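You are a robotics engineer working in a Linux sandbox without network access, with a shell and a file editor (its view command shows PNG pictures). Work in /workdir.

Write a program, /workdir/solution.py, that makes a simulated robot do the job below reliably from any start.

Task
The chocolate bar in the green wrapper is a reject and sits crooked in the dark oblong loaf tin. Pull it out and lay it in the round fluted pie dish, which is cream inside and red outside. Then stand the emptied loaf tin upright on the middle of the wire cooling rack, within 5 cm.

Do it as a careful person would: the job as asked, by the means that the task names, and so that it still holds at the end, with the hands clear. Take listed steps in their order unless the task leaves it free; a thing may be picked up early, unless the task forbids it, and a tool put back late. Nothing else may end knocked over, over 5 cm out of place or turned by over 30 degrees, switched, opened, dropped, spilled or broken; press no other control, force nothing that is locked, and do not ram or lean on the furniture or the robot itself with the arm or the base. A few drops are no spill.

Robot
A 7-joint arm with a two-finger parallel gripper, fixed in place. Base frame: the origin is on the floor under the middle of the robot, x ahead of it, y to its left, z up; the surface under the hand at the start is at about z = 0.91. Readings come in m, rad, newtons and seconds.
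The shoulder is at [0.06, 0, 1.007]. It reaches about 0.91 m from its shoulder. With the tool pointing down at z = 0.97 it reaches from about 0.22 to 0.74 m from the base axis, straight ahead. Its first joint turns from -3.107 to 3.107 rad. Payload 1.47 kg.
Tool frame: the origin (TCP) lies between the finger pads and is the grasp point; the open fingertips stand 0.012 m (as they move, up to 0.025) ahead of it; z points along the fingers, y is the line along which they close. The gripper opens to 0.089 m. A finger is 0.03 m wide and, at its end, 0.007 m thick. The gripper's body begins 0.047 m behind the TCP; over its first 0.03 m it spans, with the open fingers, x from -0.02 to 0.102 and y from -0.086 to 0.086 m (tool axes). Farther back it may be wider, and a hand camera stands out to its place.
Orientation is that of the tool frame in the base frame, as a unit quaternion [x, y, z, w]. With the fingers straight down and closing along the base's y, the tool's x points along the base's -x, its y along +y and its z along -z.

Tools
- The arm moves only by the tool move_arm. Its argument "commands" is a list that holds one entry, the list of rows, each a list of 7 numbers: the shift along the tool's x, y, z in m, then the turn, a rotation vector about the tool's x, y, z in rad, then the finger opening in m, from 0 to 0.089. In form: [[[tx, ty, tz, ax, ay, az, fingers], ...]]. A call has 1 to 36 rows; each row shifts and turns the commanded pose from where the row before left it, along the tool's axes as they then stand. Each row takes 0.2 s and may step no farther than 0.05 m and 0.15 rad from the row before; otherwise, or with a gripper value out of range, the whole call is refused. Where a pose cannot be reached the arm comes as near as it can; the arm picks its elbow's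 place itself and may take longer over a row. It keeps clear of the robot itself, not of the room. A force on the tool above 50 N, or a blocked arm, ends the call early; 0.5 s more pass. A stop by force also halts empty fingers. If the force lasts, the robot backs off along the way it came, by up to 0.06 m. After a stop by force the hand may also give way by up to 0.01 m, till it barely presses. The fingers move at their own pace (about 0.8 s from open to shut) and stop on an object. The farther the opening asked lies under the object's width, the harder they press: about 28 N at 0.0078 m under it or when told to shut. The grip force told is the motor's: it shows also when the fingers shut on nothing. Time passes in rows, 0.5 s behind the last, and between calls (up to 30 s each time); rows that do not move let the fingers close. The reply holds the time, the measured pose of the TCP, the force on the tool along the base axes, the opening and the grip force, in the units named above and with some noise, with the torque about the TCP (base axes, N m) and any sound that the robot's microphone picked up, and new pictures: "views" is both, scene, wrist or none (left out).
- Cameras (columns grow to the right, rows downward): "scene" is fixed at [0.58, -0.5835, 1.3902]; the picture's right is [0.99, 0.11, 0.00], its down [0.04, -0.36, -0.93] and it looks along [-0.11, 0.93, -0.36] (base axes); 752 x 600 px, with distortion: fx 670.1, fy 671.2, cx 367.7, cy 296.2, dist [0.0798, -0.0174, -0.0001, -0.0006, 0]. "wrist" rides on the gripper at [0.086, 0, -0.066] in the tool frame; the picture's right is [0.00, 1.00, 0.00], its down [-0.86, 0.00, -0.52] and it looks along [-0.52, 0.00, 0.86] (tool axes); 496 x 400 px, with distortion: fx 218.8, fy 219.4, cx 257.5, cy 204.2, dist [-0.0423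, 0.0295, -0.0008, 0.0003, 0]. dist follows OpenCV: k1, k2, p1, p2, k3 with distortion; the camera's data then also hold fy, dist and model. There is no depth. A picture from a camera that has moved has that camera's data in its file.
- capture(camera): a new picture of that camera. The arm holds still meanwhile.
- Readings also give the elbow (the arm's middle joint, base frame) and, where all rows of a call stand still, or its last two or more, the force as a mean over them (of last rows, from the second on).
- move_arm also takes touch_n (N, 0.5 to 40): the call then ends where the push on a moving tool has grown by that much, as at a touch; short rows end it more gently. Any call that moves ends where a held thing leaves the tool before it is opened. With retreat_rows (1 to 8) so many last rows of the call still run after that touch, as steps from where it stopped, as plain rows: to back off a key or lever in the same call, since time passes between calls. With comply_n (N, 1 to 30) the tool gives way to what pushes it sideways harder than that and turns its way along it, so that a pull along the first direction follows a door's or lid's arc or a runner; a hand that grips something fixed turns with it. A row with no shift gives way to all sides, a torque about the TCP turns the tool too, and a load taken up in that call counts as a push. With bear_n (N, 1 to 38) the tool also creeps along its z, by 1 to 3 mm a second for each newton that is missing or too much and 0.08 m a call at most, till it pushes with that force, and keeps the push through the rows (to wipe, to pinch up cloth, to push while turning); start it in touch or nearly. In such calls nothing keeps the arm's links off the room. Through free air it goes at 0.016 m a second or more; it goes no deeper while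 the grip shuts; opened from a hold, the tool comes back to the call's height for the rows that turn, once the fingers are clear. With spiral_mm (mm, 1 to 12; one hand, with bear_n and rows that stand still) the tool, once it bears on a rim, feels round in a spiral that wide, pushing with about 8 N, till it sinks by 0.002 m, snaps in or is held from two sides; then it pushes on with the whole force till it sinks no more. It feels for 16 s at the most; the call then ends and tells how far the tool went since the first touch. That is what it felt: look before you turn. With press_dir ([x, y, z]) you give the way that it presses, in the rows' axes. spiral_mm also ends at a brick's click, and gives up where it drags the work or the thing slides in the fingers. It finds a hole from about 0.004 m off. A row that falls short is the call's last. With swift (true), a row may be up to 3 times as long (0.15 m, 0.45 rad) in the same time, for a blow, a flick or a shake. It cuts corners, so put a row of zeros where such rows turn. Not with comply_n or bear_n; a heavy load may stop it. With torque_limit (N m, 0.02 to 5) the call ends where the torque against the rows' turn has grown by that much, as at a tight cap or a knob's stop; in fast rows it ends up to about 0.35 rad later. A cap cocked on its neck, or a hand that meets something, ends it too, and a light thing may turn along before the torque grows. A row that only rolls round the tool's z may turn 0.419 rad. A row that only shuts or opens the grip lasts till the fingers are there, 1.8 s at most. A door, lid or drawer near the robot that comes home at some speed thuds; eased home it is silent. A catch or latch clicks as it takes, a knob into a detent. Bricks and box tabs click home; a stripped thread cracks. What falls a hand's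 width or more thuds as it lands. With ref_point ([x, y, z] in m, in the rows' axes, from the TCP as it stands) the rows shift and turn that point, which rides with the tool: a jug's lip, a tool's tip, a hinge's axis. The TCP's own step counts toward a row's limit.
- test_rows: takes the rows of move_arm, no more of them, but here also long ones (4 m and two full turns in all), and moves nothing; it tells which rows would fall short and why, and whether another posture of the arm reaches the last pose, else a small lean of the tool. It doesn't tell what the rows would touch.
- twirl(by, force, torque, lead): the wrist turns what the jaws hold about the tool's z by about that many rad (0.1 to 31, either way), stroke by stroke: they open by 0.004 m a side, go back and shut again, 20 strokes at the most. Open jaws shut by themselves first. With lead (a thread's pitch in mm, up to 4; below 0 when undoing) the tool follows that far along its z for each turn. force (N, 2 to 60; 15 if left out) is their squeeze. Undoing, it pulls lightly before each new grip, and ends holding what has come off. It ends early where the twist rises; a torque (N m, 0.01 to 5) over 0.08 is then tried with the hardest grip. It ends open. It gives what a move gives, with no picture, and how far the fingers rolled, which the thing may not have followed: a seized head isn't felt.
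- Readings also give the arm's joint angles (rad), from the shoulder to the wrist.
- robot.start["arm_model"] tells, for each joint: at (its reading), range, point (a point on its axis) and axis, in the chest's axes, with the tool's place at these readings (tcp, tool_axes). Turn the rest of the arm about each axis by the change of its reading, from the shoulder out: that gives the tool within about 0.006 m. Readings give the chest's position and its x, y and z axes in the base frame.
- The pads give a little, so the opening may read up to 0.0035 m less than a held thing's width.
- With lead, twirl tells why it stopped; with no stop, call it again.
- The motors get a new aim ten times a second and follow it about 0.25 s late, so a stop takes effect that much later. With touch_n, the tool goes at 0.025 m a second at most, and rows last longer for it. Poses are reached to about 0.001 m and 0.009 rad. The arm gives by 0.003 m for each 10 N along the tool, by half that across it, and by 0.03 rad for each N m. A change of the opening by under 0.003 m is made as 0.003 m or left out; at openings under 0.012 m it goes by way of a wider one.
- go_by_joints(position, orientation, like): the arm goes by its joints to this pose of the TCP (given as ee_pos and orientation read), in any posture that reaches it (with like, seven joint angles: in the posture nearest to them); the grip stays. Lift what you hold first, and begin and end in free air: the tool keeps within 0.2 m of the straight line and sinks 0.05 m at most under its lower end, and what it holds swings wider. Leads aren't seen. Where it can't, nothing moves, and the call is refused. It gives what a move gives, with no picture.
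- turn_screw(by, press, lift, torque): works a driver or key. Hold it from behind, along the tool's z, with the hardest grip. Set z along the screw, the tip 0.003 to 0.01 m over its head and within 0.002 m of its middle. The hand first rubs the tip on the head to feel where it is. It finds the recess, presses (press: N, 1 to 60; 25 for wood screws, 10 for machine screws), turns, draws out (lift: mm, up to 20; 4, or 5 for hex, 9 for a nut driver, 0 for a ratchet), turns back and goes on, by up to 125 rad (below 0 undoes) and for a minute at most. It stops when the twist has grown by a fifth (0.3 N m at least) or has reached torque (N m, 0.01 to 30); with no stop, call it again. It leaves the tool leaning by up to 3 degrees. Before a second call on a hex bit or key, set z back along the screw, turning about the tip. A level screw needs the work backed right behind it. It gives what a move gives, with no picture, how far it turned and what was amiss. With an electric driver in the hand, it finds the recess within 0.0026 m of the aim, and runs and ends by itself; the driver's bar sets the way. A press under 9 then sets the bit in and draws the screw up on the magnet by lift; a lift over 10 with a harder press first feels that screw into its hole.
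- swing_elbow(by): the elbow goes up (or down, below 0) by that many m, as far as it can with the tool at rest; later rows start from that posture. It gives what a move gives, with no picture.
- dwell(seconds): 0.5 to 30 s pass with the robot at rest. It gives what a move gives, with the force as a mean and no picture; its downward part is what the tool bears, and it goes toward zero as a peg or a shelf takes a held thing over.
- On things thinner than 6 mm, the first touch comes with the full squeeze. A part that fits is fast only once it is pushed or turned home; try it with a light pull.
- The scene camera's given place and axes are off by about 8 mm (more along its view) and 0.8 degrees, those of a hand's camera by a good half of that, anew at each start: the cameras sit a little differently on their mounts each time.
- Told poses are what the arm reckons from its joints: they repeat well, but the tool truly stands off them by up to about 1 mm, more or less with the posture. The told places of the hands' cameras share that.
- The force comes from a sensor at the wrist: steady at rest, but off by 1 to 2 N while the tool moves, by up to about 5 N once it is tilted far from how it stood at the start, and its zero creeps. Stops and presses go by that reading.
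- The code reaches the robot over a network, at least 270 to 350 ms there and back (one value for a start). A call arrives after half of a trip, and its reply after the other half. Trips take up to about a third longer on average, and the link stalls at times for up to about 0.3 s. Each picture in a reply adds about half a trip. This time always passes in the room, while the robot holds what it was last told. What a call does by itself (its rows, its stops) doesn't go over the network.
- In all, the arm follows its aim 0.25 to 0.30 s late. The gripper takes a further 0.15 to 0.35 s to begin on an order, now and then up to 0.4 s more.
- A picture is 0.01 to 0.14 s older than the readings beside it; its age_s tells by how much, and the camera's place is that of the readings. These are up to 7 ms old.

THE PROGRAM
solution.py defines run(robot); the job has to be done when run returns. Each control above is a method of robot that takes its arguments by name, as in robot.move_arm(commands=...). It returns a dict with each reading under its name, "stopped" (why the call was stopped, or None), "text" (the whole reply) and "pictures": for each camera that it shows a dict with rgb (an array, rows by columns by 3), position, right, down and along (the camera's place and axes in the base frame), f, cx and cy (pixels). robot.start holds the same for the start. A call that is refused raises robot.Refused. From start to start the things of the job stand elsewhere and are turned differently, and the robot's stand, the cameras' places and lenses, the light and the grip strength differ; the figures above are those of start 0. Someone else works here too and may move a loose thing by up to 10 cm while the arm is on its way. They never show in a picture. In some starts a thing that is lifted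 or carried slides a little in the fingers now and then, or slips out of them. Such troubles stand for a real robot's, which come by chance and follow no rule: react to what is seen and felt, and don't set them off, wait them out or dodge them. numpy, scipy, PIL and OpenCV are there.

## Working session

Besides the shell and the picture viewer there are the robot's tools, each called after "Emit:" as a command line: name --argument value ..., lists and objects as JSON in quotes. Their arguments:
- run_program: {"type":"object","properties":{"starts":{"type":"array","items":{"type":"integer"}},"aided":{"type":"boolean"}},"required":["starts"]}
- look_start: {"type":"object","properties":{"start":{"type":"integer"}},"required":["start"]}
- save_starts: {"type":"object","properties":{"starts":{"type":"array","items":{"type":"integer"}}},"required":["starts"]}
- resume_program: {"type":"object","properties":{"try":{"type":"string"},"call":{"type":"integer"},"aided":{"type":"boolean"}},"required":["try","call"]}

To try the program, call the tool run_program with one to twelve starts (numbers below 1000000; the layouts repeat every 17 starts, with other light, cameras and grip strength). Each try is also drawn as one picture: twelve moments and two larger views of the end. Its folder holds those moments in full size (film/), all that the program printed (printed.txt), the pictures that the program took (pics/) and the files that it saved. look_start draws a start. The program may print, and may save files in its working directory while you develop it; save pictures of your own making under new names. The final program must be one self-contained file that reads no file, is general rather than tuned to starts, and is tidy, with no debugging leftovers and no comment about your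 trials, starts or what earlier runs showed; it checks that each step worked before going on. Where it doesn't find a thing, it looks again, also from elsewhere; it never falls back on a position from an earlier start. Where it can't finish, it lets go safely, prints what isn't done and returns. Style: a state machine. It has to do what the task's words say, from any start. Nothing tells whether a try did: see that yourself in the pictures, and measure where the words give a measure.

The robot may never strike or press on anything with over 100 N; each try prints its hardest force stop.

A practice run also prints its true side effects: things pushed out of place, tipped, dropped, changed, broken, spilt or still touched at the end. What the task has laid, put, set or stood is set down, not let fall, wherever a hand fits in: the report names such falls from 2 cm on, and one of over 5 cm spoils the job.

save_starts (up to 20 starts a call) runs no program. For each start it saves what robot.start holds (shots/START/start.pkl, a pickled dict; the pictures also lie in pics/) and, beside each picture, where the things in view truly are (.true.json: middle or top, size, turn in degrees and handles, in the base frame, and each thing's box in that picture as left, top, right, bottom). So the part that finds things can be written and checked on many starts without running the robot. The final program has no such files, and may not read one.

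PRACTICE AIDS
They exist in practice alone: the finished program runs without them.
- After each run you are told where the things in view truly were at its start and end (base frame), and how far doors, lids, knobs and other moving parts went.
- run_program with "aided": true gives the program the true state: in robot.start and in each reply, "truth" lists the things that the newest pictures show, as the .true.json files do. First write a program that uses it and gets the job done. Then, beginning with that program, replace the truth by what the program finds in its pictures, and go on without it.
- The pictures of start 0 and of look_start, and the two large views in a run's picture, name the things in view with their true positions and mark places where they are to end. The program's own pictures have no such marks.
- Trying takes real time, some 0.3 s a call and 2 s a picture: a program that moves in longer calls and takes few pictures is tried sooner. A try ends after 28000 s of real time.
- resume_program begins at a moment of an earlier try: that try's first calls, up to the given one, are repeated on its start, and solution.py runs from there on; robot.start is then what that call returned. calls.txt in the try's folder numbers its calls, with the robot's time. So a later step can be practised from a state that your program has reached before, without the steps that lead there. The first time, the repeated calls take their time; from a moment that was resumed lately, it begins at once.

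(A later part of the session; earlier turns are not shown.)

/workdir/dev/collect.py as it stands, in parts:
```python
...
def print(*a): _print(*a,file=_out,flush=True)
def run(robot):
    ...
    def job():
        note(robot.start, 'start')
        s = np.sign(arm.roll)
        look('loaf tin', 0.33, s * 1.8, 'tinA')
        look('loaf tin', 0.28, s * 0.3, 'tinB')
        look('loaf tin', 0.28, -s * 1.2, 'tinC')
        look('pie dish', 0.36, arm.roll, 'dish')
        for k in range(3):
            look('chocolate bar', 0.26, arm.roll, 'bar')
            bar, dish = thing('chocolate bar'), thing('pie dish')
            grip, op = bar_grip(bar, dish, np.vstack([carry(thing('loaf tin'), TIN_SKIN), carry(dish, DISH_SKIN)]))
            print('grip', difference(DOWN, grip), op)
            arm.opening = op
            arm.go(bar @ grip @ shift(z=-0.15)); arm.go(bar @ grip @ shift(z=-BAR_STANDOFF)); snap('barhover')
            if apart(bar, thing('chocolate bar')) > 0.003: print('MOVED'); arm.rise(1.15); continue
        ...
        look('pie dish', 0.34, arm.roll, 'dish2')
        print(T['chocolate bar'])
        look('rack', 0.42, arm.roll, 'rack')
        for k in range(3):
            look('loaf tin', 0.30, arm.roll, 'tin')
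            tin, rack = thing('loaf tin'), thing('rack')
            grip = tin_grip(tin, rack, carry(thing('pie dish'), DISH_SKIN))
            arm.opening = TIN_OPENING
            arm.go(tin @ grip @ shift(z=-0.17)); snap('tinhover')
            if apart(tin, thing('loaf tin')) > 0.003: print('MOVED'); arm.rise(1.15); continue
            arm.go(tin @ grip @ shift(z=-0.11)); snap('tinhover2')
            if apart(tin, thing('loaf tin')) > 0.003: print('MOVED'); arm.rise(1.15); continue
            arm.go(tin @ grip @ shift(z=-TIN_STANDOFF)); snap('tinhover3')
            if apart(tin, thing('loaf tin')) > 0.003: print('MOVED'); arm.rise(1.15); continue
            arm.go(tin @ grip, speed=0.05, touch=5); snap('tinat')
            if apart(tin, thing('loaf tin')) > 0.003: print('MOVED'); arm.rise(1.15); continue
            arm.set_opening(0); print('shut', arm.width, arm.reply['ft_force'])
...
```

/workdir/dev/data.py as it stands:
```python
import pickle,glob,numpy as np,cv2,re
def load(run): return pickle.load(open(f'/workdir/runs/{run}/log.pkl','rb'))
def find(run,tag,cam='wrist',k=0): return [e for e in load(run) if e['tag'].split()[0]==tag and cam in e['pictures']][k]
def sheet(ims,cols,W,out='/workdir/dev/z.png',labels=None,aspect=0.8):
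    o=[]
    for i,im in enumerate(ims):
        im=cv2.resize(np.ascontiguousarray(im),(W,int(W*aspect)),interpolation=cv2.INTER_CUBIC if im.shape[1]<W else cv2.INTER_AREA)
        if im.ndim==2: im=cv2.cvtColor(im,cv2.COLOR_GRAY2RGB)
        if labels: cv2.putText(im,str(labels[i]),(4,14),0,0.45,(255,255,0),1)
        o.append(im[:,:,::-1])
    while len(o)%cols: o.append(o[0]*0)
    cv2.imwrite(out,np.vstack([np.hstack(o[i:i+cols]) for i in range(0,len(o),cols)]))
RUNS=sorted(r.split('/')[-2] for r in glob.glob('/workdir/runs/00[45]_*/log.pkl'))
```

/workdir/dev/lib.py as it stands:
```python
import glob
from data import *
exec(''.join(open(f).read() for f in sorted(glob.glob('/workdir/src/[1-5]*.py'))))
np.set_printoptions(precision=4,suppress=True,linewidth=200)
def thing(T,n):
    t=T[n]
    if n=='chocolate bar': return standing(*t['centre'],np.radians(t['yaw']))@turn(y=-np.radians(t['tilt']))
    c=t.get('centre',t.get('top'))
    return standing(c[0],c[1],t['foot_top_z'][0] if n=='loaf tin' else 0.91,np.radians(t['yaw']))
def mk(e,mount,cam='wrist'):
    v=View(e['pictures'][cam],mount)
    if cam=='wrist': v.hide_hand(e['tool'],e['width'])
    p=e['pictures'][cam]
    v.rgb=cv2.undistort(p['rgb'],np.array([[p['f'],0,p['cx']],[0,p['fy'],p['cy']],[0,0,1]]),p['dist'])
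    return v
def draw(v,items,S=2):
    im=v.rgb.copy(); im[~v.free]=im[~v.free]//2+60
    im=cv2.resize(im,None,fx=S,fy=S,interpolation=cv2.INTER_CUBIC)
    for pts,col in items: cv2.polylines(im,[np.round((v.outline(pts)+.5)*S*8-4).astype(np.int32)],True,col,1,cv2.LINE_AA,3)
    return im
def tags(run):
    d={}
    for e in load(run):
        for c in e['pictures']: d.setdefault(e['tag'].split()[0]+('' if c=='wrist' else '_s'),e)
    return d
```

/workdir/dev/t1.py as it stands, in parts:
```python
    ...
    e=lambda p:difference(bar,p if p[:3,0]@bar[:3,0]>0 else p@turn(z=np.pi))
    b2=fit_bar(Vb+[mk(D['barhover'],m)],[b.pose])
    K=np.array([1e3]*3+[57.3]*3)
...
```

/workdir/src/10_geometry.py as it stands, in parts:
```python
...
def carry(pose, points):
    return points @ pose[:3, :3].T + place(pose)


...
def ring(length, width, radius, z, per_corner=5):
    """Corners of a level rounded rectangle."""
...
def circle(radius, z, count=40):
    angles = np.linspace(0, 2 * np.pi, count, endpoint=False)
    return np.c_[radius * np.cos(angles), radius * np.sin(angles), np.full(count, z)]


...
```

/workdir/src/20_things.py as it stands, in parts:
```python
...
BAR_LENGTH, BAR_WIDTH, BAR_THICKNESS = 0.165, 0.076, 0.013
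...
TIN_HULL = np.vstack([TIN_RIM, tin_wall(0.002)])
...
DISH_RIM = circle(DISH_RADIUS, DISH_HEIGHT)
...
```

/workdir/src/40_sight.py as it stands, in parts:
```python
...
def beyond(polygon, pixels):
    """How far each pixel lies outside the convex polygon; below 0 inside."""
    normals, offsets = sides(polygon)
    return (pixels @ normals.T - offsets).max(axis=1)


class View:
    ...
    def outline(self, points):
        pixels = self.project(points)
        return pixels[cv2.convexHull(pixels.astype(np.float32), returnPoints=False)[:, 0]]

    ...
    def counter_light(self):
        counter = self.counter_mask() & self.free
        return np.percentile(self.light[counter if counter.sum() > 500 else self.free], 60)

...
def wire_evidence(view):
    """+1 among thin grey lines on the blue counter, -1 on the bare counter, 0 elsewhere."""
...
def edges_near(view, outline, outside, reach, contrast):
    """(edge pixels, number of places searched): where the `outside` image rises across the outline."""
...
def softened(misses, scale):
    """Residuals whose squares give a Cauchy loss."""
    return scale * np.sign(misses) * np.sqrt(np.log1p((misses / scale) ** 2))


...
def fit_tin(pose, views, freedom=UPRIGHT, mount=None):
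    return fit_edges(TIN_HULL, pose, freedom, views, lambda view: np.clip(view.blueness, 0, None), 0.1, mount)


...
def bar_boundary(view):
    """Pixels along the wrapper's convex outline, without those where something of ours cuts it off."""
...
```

View /workdir/dev/z.png

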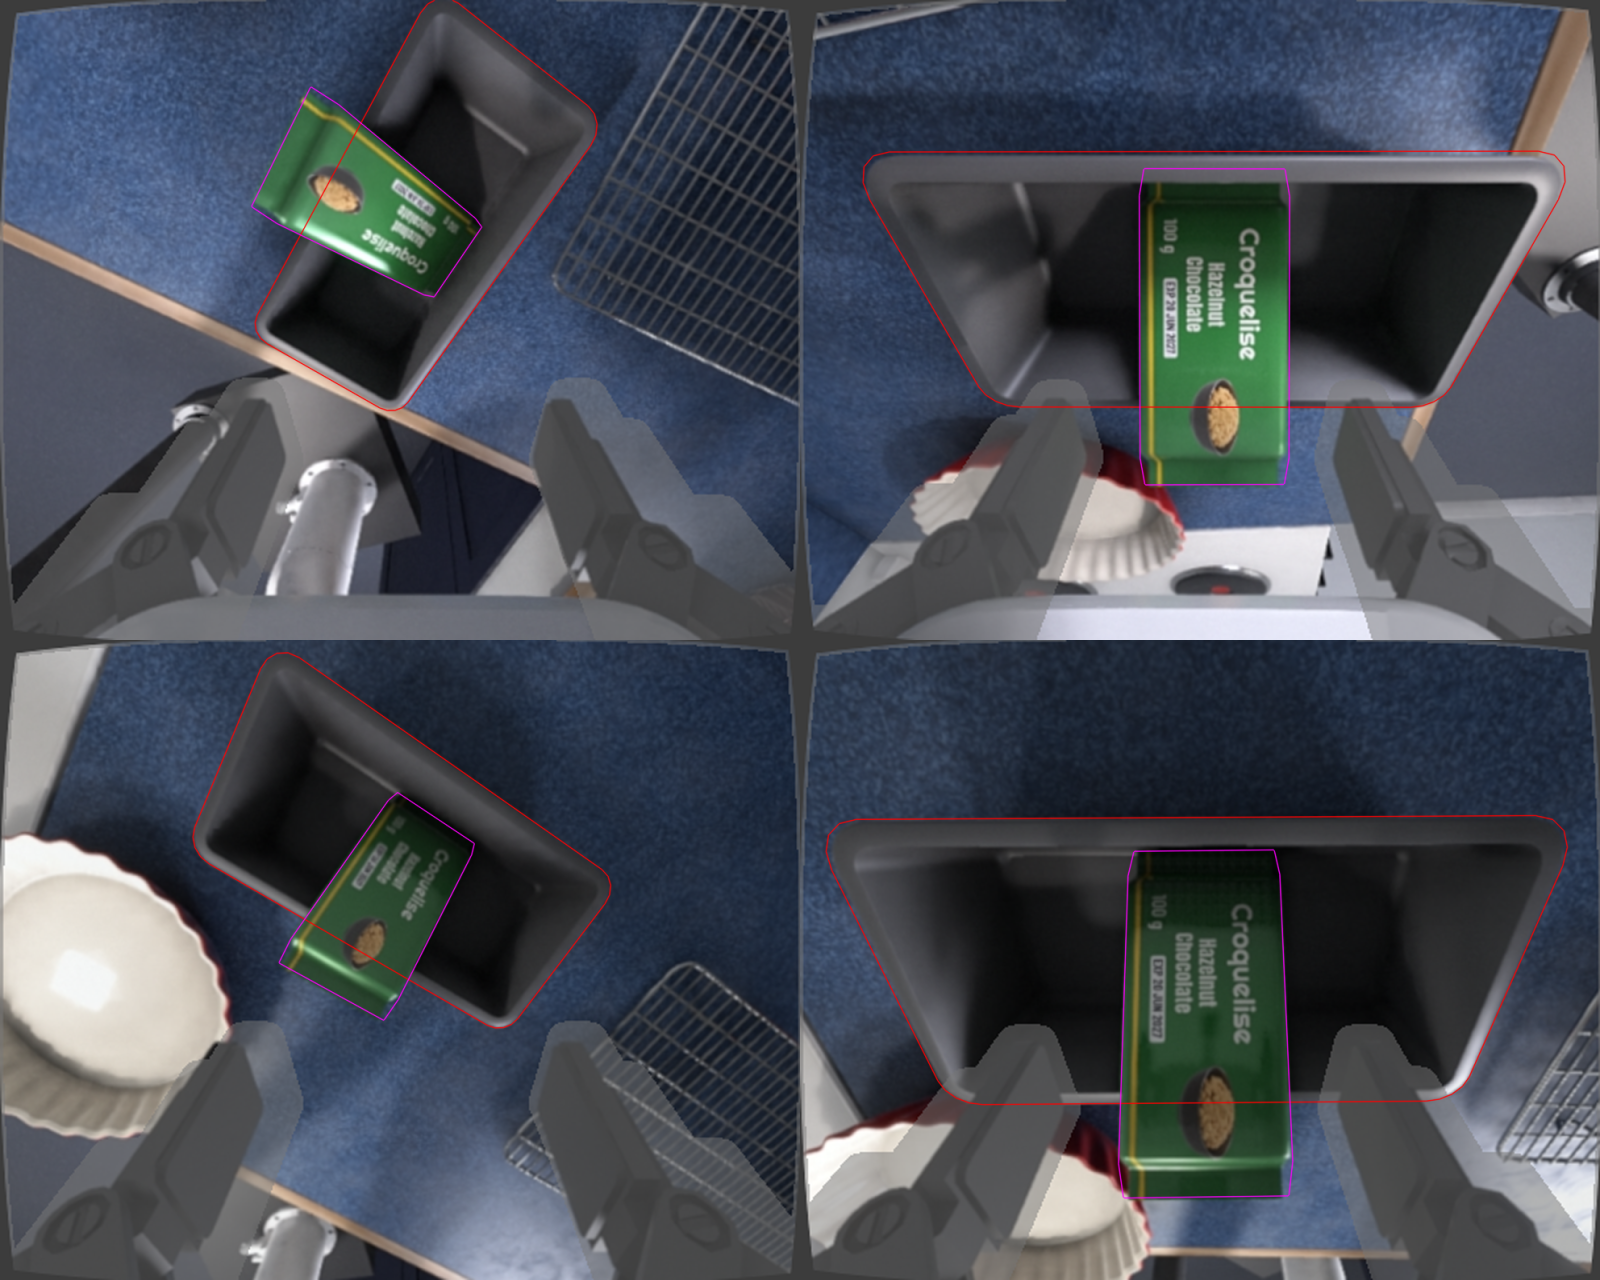

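```bash
cd /workdir/dev; cat > shapefit.py <<'E'
from lib import *
from scipy.sparse import lil_matrix
def tinhull(q): return np.vstack([ring(q[0],q[1],q[2],q[3]),ring(q[4],q[5],0.01,0.002)])
def barhull(q): return np.vstack([ring(q[0]-2*i,q[1]-2*i,0.002,s*z,2) for i,z in [(0,q[2]),(q[3],BAR_THICKNESS/2)] for s in(-1,1)]+[ring(q[4],q[5],0.0003,q[6],2)])
q0=np.array([0.25,0.13,0.016,0.068,0.21,0.09, 0.138,0.076,0.004,0.0025,0.165,0.075,0.0, 0.124,0.045])
obs=[];M=[]
for r in RUNS:
    D=tags(r); m=np.zeros(6); T=D['tinA']['truth']
    fit_tin(thing(T,'loaf tin'),[mk(D[t],m) for t in('tinA','tinB','tinC')],mount=m); M.append(m)
    for t in ('tinA','tinB','tinC','bar','barhover','tin','tinhover','dish','dish2'):
        v=mk(D[t],m);T=D[t]['truth']
        if t[:4]!='dish' and not('18' in r and t[:3]=='bar'):
            p=thing(T,'loaf tin'); px,_=edges_near(v,v.outline(carry(p,TIN_HULL)),np.clip(v.blueness,0,None),4,0.12); obs.append((len(M)-1,0,v,p,px[::2]))
        if t in('tinB','tinC','bar','barhover','dish2') and '18' not in r:
            px=bar_boundary(v)
            if px is not None: obs.append((len(M)-1,1,v,thing(T,'chocolate bar'),px))
        if t[:4]=='dish':
            p=thing(T,'pie dish'); px,_=edges_near(v,v.outline(carry(p,DISH_RIM)),-v.light,5,0.25); obs.append((len(M)-1,2,v,p,px))
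nq=len(q0)
def res(x):
    q=x[:nq];H=[tinhull(q[:6]),barhull(q[6:13]),circle(q[13],q[14])];o=[]
    for i,m in enumerate(M): m[:]=x[nq+6*i:nq+6*i+6]
    for i,k,v,p,px in obs: o.append(softened(beyond(v.outline(carry(p,H[k])),px),1.0))
    o+=[2*m/MOUNT_ERROR for m in M]; o.append((q-q0)/0.002)
    return np.concatenate(o)
x0=np.r_[q0,np.concatenate(M)]; n=len(res(x0)); S=lil_matrix((n,len(x0)),dtype=int); a=0
for i,k,v,p,px in obs:
    S[a:a+len(px),nq+6*i:nq+6*i+6]=1; S[a:a+len(px),[slice(0,6),slice(6,13),slice(13,15)][k]]=1; a+=len(px)
for i in range(len(M)): S[a:a+6,nq+6*i:nq+6*i+6]=1; a+=6
S[a:,:nq]=1
r=least_squares(lambda y:res(y-1),x0+1,jac_sparsity=S,diff_step=2e-5,x_scale='jac',max_nfev=40)
print((r.x[:nq]-1)*1000); print(np.round((r.x[nq:]-1).reshape(-1,6)*[1e3,1e3,1e3,57.3,57.3,57.3],1))
pickle.dump(dict(zip(RUNS,(r.x[nq:]-1).reshape(-1,6))),open('mounts.pkl','wb'))
E
python3 shapefit.py; cat > t2.py <<'E'
from lib import *
M=pickle.load(open('mounts.pkl','rb'));ims=[]
for r,t,c in [('005_start27','tinA','wrist'),('005_start25','tinB','wrist'),('005_start28','tinB','wrist'),('005_start29','tinB','wrist')]:
    v=mk(find(r,t,c),M[r],c); g=lambda a,lo,hi:np.clip((a-lo)/(hi-lo)*255,0,255).astype(np.uint8)
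    ims+=[v.rgb,g(v.blueness,-.2,1),g(wire_evidence(v),-1,1),g(v.light-v.counter_light(),-1.5,1.5)]
sheet(ims,4,380)
E
python3 t2.py
```

```text
[249.7448 130.503   17.1944  69.5078 209.2263  95.3955 108.453   76.3424   4.4439   2.5    164.6407  65.0177   0.138  127.3151  46.4122]
[[ 1.5  0.1 -9.5  0.1  0.  -0.2]
 [ 4.  -0.3  2.6 -0.3  0.3  0. ]
 [-3.1  0.2 -3.6 -0.3 -0.3  0.4]
 [ 3.   7.7 -3.9  0.2  0.4  0.2]
 [ 1.4  2.   4.7  0.1  0.7  0.4]
 [-0.1 -4.2 -8.7 -0.3  0.2 -0.1]
 [ 0.3  5.4 -3.3  0.1  0.8  0. ]
 [ 5.5 -0.8 -6.8 -0.3  0.3  0.7]
 [-4.5  1.8 -0.1 -0.1 -0.2  0.3]
 [-0.6 -4.4 -9.7 -0.1  0.3  0.4]
 [-4.2  2.3  4.  -0.2  0.5 -0.1]
 [-3.2 -4.5 10.   0.   0.3 -0.6]
 [ 0.1 -3.6 -4.8  0.1 -0.5 -0.1]
 [ 7.1  1.5 -6.5 -0.1 -0.1 -0.1]
 [-2.1  1.9 10.   0.1  0.   0. ]]
```

View /workdir/dev/z.png

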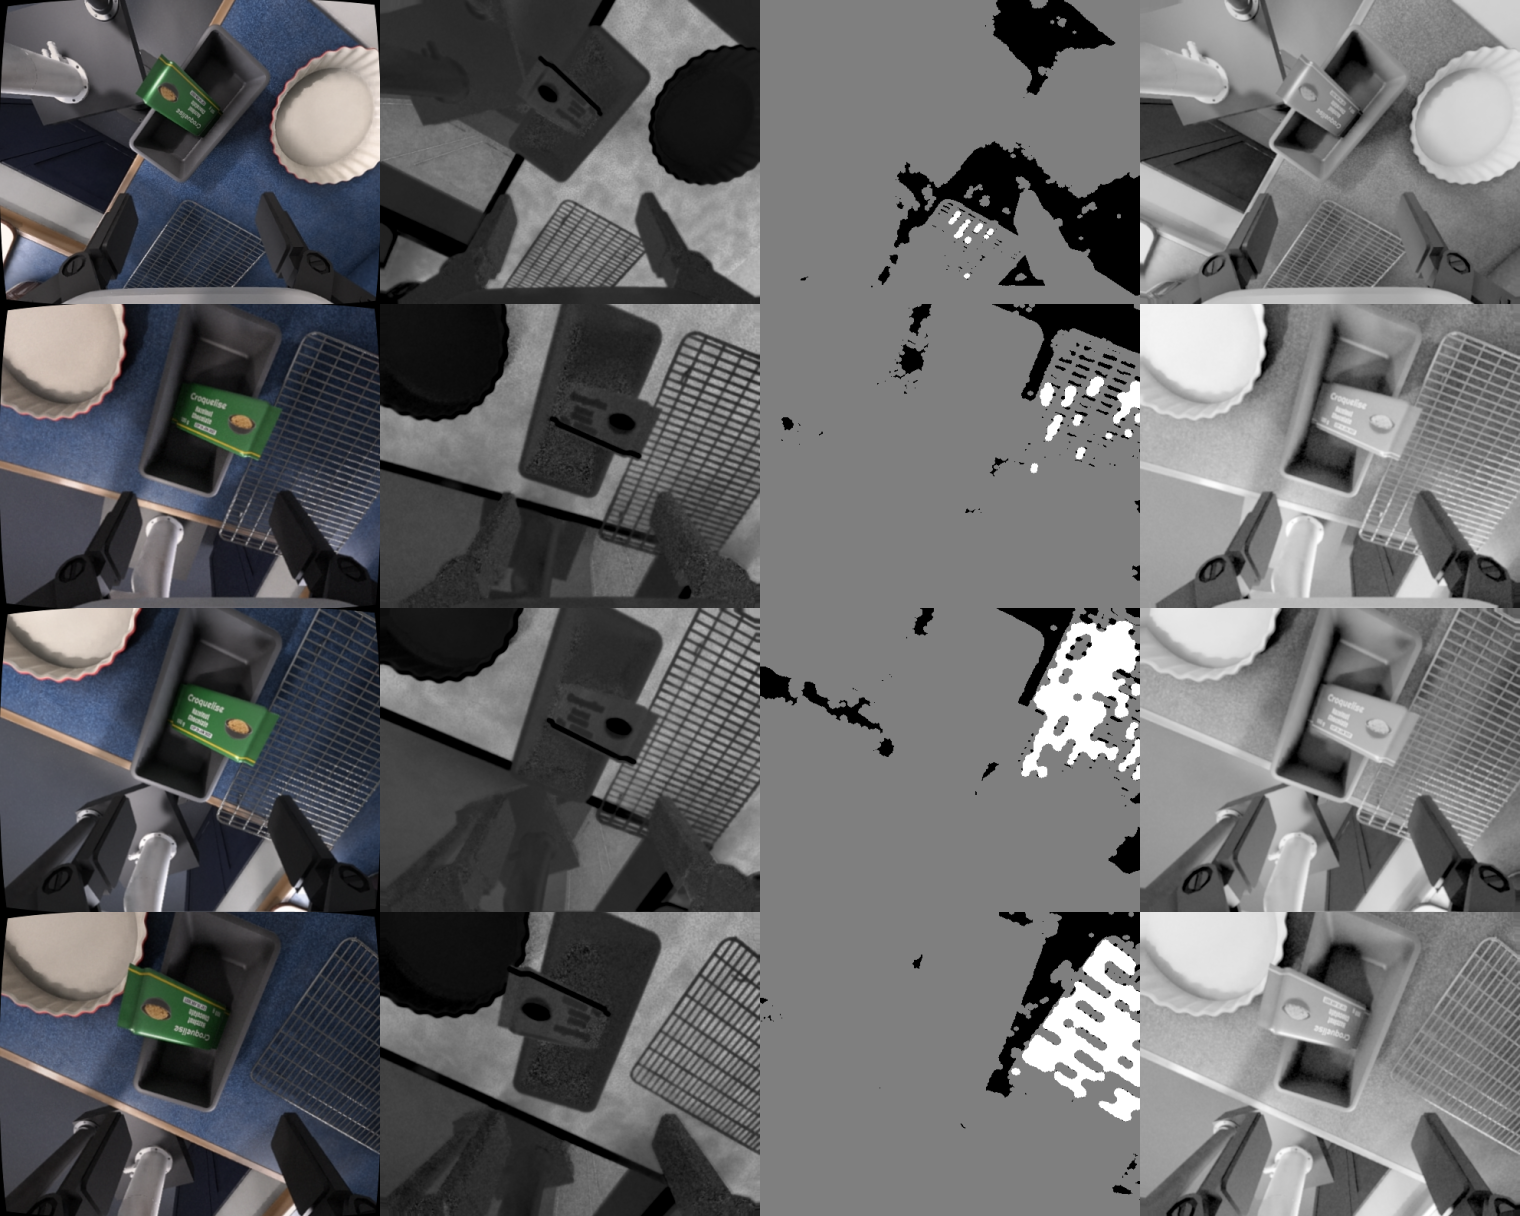

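```bash
cd /workdir && ls -la . src dev && cat src/10_geometry.py src/20_things.py src/30_arm.py
```

```text
.:
total 56
drwxr-xr-x  8 agent agent  4096 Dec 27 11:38 .
drwxr-xr-x 22 root  root   4096 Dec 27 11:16 ..
drwxr-xr-x  2 agent agent  4096 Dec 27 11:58 dev
drwxr-xr-x  2 agent agent  4096 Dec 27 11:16 pics
drwxr-xr-x 21 agent agent  4096 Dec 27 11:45 runs
drwxr-xr-x 23 agent agent  4096 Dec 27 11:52 shots
-rw-r--r--  1 agent agent 22675 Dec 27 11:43 solution.py
drwxr-xr-x  2 agent agent  4096 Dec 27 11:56 src
drwxr-xr-x  3 agent agent  4096 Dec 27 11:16 start0

dev:
total 17868
drwxr-xr-x 2 agent agent    4096 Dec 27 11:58 .
drwxr-xr-x 8 agent agent    4096 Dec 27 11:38 ..
-rw-r--r-- 1 agent agent     598 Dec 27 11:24 cams.py
-rw-r--r-- 1 agent agent    5382 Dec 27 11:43 collect.py
-rw-r--r-- 1 agent agent     862 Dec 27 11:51 data.py
-rw-r--r-- 1 agent agent    6399 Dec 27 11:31 explore1.py
-rw-r--r-- 1 agent agent     607 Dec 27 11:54 feat.py
-rw-r--r-- 1 agent agent    1143 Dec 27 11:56 lib.py
-rw-r--r-- 1 agent agent     656 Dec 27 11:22 lst.py
-rw-r--r-- 1 agent agent 2759933 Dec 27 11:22 m_scene0.png
-rw-r--r-- 1 agent agent 2833797 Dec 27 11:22 m_scene1.png
-rw-r--r-- 1 agent agent 2687681 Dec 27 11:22 m_scene2.png
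-rw-r--r-- 1 agent agent 2693378 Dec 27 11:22 m_scene3.png
-rw-r--r-- 1 agent agent 5111782 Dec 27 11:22 m_wrist.png
-rw-r--r-- 1 agent agent     665 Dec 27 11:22 mont.py
-rw-r--r-- 1 agent agent    1499 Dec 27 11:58 mounts.pkl
-rw-r--r-- 1 agent agent    2167 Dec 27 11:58 shapefit.py
-rw-r--r-- 1 agent agent    1158 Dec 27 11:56 t1.py
-rw-r--r-- 1 agent agent     419 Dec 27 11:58 t2.py
-rw-r--r-- 1 agent agent     591 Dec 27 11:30 tile.py
-rw-r--r-- 1 agent agent 2131329 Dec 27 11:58 z.png

src:
total 52
drwxr-xr-x 2 agent agent  4096 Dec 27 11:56 .
drwxr-xr-x 8 agent agent  4096 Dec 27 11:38 ..
-rw-r--r-- 1 agent agent  3502 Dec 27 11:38 10_geometry.py
-rw-r--r-- 1 agent agent  1815 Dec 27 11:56 20_things.py
-rw-r--r-- 1 agent agent  7079 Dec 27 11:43 30_arm.py
-rw-r--r-- 1 agent agent 16385 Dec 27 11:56 40_sight.py
-rw-r--r-- 1 agent agent  4917 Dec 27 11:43 50_plans.py
"""Move the rejected chocolate bar from the loaf tin to the pie dish, then stand the tin on the rack.

Things are found by fitting their known shapes to the camera pictures. A state machine does the
job; every state checks its result and goes back to looking when the world isn't as expected.
Poses are 4 x 4 matrices in the base frame, lengths in m, angles in rad.
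"""
import enum
import itertools
from collections import Counter, namedtuple

import cv2
import numpy as np
from scipy.optimize import least_squares
from scipy.spatial.transform import Rotation

# ---------------------------------------------------------------------------------------------
# Geometry
# ---------------------------------------------------------------------------------------------

UP = np.array([0.0, 0.0, 1.0])


def shift(x=0.0, y=0.0, z=0.0):
    pose = np.eye(4)
    pose[:3, 3] = x, y, z
    return pose


def turn(x=0.0, y=0.0, z=0.0):
    """The pure rotation with this rotation vector."""
    pose = np.eye(4)
    pose[:3, :3] = cv2.Rodrigues(np.array([x, y, z], float))[0]
    return pose


def standing(x, y, z, yaw):
    return shift(x, y, z) @ turn(z=yaw)


def nudged(pose, step):
    """The pose shifted by step[:3] and turned by step[3:], both in its own axes."""
    return pose @ shift(*step[:3]) @ turn(*step[3:])


def inverse(pose):
    return np.linalg.inv(pose)


def place(pose):
    return pose[:3, 3]


def carry(pose, points):
    return points @ pose[:3, :3].T + place(pose)


def difference(a, b):
    """The step that nudges pose a onto pose b."""
    step = inverse(a) @ b
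    return np.r_[place(step), Rotation.from_matrix(step[:3, :3]).as_rotvec()]


def apart(a, b):
    """Horizontal distance between two poses."""
    return float(np.hypot(*(place(a) - place(b))[:2]))


def wrap(angle):
    return (angle + np.pi) % (2 * np.pi) - np.pi


def tilt(pose):
    return float(np.arccos(np.clip(pose[2, 2], -1, 1)))


def lean_and_heading(pose):
    """Split an orientation into a turn about the vertical and a level rotation vector after it."""
    axis = np.cross(UP, pose[:3, 2])
    lean = axis * tilt(pose) / max(np.linalg.norm(axis), 1e-9)
    level = turn(*-lean) @ pose
    return lean, np.arctan2(level[1, 0], level[0, 0])


def heading(pose):
    return lean_and_heading(pose)[1]


def ring(length, width, radius, z, per_corner=5):
    """Corners of a level rounded rectangle."""
    points = []
    for quarter, (sx, sy) in enumerate([(1, 1), (-1, 1), (-1, -1), (1, -1)]):
        for angle in (quarter + np.linspace(0, 1, per_corner)) * np.pi / 2:
            points.append([sx * (length / 2 - radius) + radius * np.cos(angle),
                           sy * (width / 2 - radius) + radius * np.sin(angle), z])
    return np.array(points)


def circle(radius, z, count=40):
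    angles = np.linspace(0, 2 * np.pi, count, endpoint=False)
    return np.c_[radius * np.cos(angles), radius * np.sin(angles), np.full(count, z)]


def resampled(loop, spacing):
    """Evenly spaced points along a closed polygon."""
    loop = np.vstack([loop, loop[:1]])
    run = np.r_[0, np.cumsum(np.linalg.norm(np.diff(loop, axis=0), axis=1))]
    at = np.linspace(0, run[-1], max(int(run[-1] / spacing), 8), endpoint=False)
    return np.stack([np.interp(at, run, column) for column in loop.T], axis=1)


def skin(loops, spacing=0.006):
    return np.vstack([resampled(loop, spacing) for loop in loops])


def corners(low, high):
    return np.array(list(itertools.product(*zip(low, high))))


# ---------------------------------------------------------------------------------------------
# The things of the job. The bar's origin is its middle, the others' the middle of their foot;
# x runs along the length.
# ---------------------------------------------------------------------------------------------

COUNTER_Z = 0.91

BAR_LENGTH, BAR_WIDTH, BAR_THICKNESS = 0.165, 0.076, 0.013
BAR_BODY_LENGTH = 0.138
BAR_HULL = np.vstack([ring(BAR_BODY_LENGTH, BAR_WIDTH - inset, 0.002, side * z, 2)
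                      for inset, z in [(0.0, 0.004), (0.005, BAR_THICKNESS / 2)] for side in (-1, 1)]
                     + [ring(BAR_LENGTH, BAR_WIDTH - 0.003, 0.0005, 0.0, 2)])

TIN_LENGTH, TIN_WIDTH, TIN_HEIGHT = 0.25, 0.13, 0.07
TIN_FLANGE, TIN_TAPER = 0.009, 0.011


def tin_wall(z):
    inset = 2 * (TIN_FLANGE + TIN_TAPER * (1 - z / TIN_HEIGHT))
    return ring(TIN_LENGTH - inset, TIN_WIDTH - inset, 0.008, z)


TIN_RIM = ring(TIN_LENGTH, TIN_WIDTH, 0.016, TIN_HEIGHT - 0.002)
TIN_HULL = np.vstack([TIN_RIM, tin_wall(0.002)])
TIN_SKIN = skin([TIN_RIM] + [tin_wall(z) for z in np.linspace(0, TIN_HEIGHT, 11)])

DISH_RADIUS, DISH_HEIGHT = 0.124, 0.045
DISH_FLOOR_RADIUS, DISH_FLOOR = 0.105, 0.007
DISH_RIM = circle(DISH_RADIUS, DISH_HEIGHT)
DISH_SKIN = skin([circle(r, DISH_FLOOR) for r in np.arange(0.005, DISH_FLOOR_RADIUS, 0.01)]
                 + [circle(r, z) for r, z in np.linspace([DISH_FLOOR_RADIUS, DISH_FLOOR],
                                                         [DISH_RADIUS, DISH_HEIGHT], 6)])

RACK_LENGTH, RACK_WIDTH, RACK_HEIGHT = 0.40, 0.26, 0.018
WIRE_PITCH = 0.0135
RACK_RIM = ring(RACK_LENGTH, RACK_WIDTH, 0.012, RACK_HEIGHT)
RACK_SKIN = skin([ring(RACK_LENGTH - inset, RACK_WIDTH - inset, 0.002, RACK_HEIGHT)
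                  for inset in np.arange(0, RACK_WIDTH, 0.024)], 0.012)

# ---------------------------------------------------------------------------------------------
# The arm and its hand
# ---------------------------------------------------------------------------------------------

DOWN = turn(x=np.pi)
SHOULDER = np.array([0.06, 0.0, 1.007])
UPPER_ARM, FOREARM, FOREARM_CRANK = 0.298, 0.351, 0.222
WRIST_BACK, WRIST_ASIDE = 0.247, 0.076      # from the TCP to the wrist joint
WRIST_NEAREST, WRIST_FARTHEST = 0.24, 0.638  # from the shoulder
EASY_ROLL = 2.5                              # beyond this the last joint nears its limit
OPEN, SHUT = 0.089, 0.0
FINGER_WIDTH = 0.03
CAMERA_PLACE = np.array([0.0865, 0.0, -0.067])
MAX_ROWS = 36


def fingertip(opening):
    """How far the fingertips stand ahead of the TCP; they swing on links."""
    return -0.030 + np.sqrt(0.055 ** 2 - (opening / 2 - 0.009) ** 2)


def finger_boxes(opening):
    tip, face, half = fingertip(opening), opening / 2, FINGER_WIDTH / 2
    boxes = []
    for thickness, front, back in [(0.007, 0.0, 0.015), (0.012, 0.015, 0.036),
                                   (0.020, 0.036, 0.059), (0.042, 0.059, 0.10)]:
        boxes.append(([-half, face, tip - back], [half, face + thickness, tip - front]))
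        boxes.append(([-half, -face - thickness, tip - back], [half, -face, tip - front]))
    return boxes


BODY_BOXES = [([-0.04, -0.055, -0.16], [0.04, 0.055, -0.06]),
              ([0.04, -0.018, -0.11], [0.102, 0.018, -0.047]),
              ([-0.07, -0.025, -0.14], [-0.04, 0.025, -0.08])]


def clearance(tool, boxes, obstacles):
    """The least distance from these boxes of the hand to the counter and the obstacle points."""
    points = carry(inverse(tool), obstacles)
    points = points[np.linalg.norm(points, axis=1) < 0.2]
    least = np.inf
    for low, high in boxes:
        least = min(least, carry(tool, corners(low, high))[:, 2].min() - COUNTER_Z)
        if len(points):
            outside = np.maximum(np.maximum(low - points, points - high), 0)
            least = min(least, np.sqrt((outside ** 2).sum(axis=1).min()))
    return least


def azimuth(point):
    return np.arctan2(point[1] - SHOULDER[1], point[0] - SHOULDER[0])


def roll(tool):
    """About the last joint's angle at this pose: 0 with the camera on the side away from the robot."""
    return wrap(azimuth(place(tool) - WRIST_BACK * tool[:3, 2]) - heading(tool @ DOWN))


def wrist_joint(tool):
    along = tool[:3, 2]
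    flange = place(tool) - WRIST_BACK * along
    inward = SHOULDER + 0.25 * UP - flange
    inward -= along * (inward @ along)
    return flange + WRIST_ASIDE * inward / max(np.linalg.norm(inward), 1e-9)


def spare_reach(tool):
    """How far the wrist is from the ends of its range at this pose; below 0 it is out of reach."""
    distance = np.linalg.norm(wrist_joint(tool) - SHOULDER)
    return min(WRIST_FARTHEST - distance, distance - WRIST_NEAREST)


def wrist_bend(tool):
    """The angle between the forearm's axis and the tool, with the elbow up."""
    reach = wrist_joint(tool) - SHOULDER
    distance = np.linalg.norm(reach)
    at_wrist = np.arccos(np.clip((distance ** 2 + FOREARM ** 2 - UPPER_ARM ** 2) / (2 * distance * FOREARM), -1, 1))
    slope = np.arcsin(reach[2] / distance) - at_wrist - FOREARM_CRANK
    forearm = (turn(z=np.arctan2(reach[1], reach[0])) @ turn(y=-slope))[:3, 0]
    return np.arccos(np.clip(forearm @ tool[:3, 2], -1, 1))


def strain(tool, reserve=0.03):
    """A cost for poses near the arm's limits or with a straight wrist, infinite out of reach."""
    spare = spare_reach(tool)
    if spare < 0:
        return np.inf
    return (20 * max(reserve - spare, 0) + 6 * max(abs(roll(tool)) - EASY_ROLL, 0)
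            + 8 * max(0.5 - wrist_bend(tool), 0))


class Arm:
    """Moves the tool between poses and keeps the newest readings."""

    def __init__(self, robot):
        self.robot = robot
        self.reply = robot.start
        self.opening = OPEN

    @property
    def tool(self):
        pose = shift(*self.reply["ee_pos"])
        pose[:3, :3] = Rotation.from_quat(self.reply["orientation"]).as_matrix()
        return pose

    @property
    def width(self):
        return self.reply["grip_width"]

    @property
    def roll(self):
        """The tool's roll, counted on the side on which the last joint is wound."""
        joint = self.reply["joint angles"][6]
        return joint + wrap(roll(self.tool) - joint)

    def send(self, steps, **options):
        rows = [[*map(float, step), self.opening] for step in steps]
        self.reply = self.robot.move_arm(commands=[rows], **options)
        return not self.reply["stopped"]

    def set_opening(self, opening):
        self.opening = float(np.clip(opening, SHUT, OPEN))
        self.send(np.zeros((3, 6)))

    def way_to(self, goal, grip):
        """A function from 0..1 to the tool's poses on the way to the goal.

        The frame in which the tool has the pose `grip` goes straight and leans evenly. It turns
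        the way round that keeps the last joint within its range.
        """
        start = self.tool
        first, last = start @ inverse(grip), goal @ inverse(grip)
        (lean0, heading0), (lean1, heading1) = lean_and_heading(first), lean_and_heading(last)
        swing = wrap(azimuth(place(goal)) - azimuth(place(start))) - (roll(goal) - self.roll)
        swing += wrap(heading1 - heading0 - swing)

        def at(part):
            return (shift(*(place(first) + part * (place(last) - place(first))))
                    @ turn(*(lean0 + part * (lean1 - lean0))) @ turn(z=heading0 + part * swing) @ grip)
        return at

    def go(self, goal, speed=0.2, spin=0.65, grip=DOWN, touch=None):
        """Move to the goal; True if the tool got there. With touch, it stops at that force."""
        way = self.way_to(goal, grip)
        probes = [way(part) for part in np.linspace(0, 1, 13)]
        steps = np.array([difference(a, b) for a, b in zip(probes, probes[1:])])
        seconds = 12 * max(np.linalg.norm(steps[:, :3], axis=1).max() / speed,
                           np.linalg.norm(steps[:, 3:], axis=1).max() / spin)
        count = int(seconds / 0.2) + 1
        ramp = [] if touch else [1 / 3, 2 / 3]
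        options = {"touch_n": touch} if touch else {}
        calls = int(np.ceil(count / (MAX_ROWS - 5)))
        pace = np.cumsum([0] + ramp + [1] * int(np.ceil(count / calls)) + ramp[::-1] + [0])
        for call in range(calls):
            poses = [way((call + part) / calls) for part in pace / pace[-1]]
            if not self.send([difference(a, b) for a, b in zip(poses, poses[1:])], **options):
                return False
        miss = difference(self.tool, goal)
        return np.linalg.norm(miss[:3]) < 0.008 and np.linalg.norm(miss[3:]) < 0.05

    def rise(self, height, **options):
        """Go straight up until the TCP is at least this high."""
        gain = height - place(self.tool)[2]
        return gain < 0.002 or self.go(shift(z=gain) @ self.tool, **options)

    def picture(self, camera):
        return self.robot.capture(camera=camera)["pictures"][camera]
```

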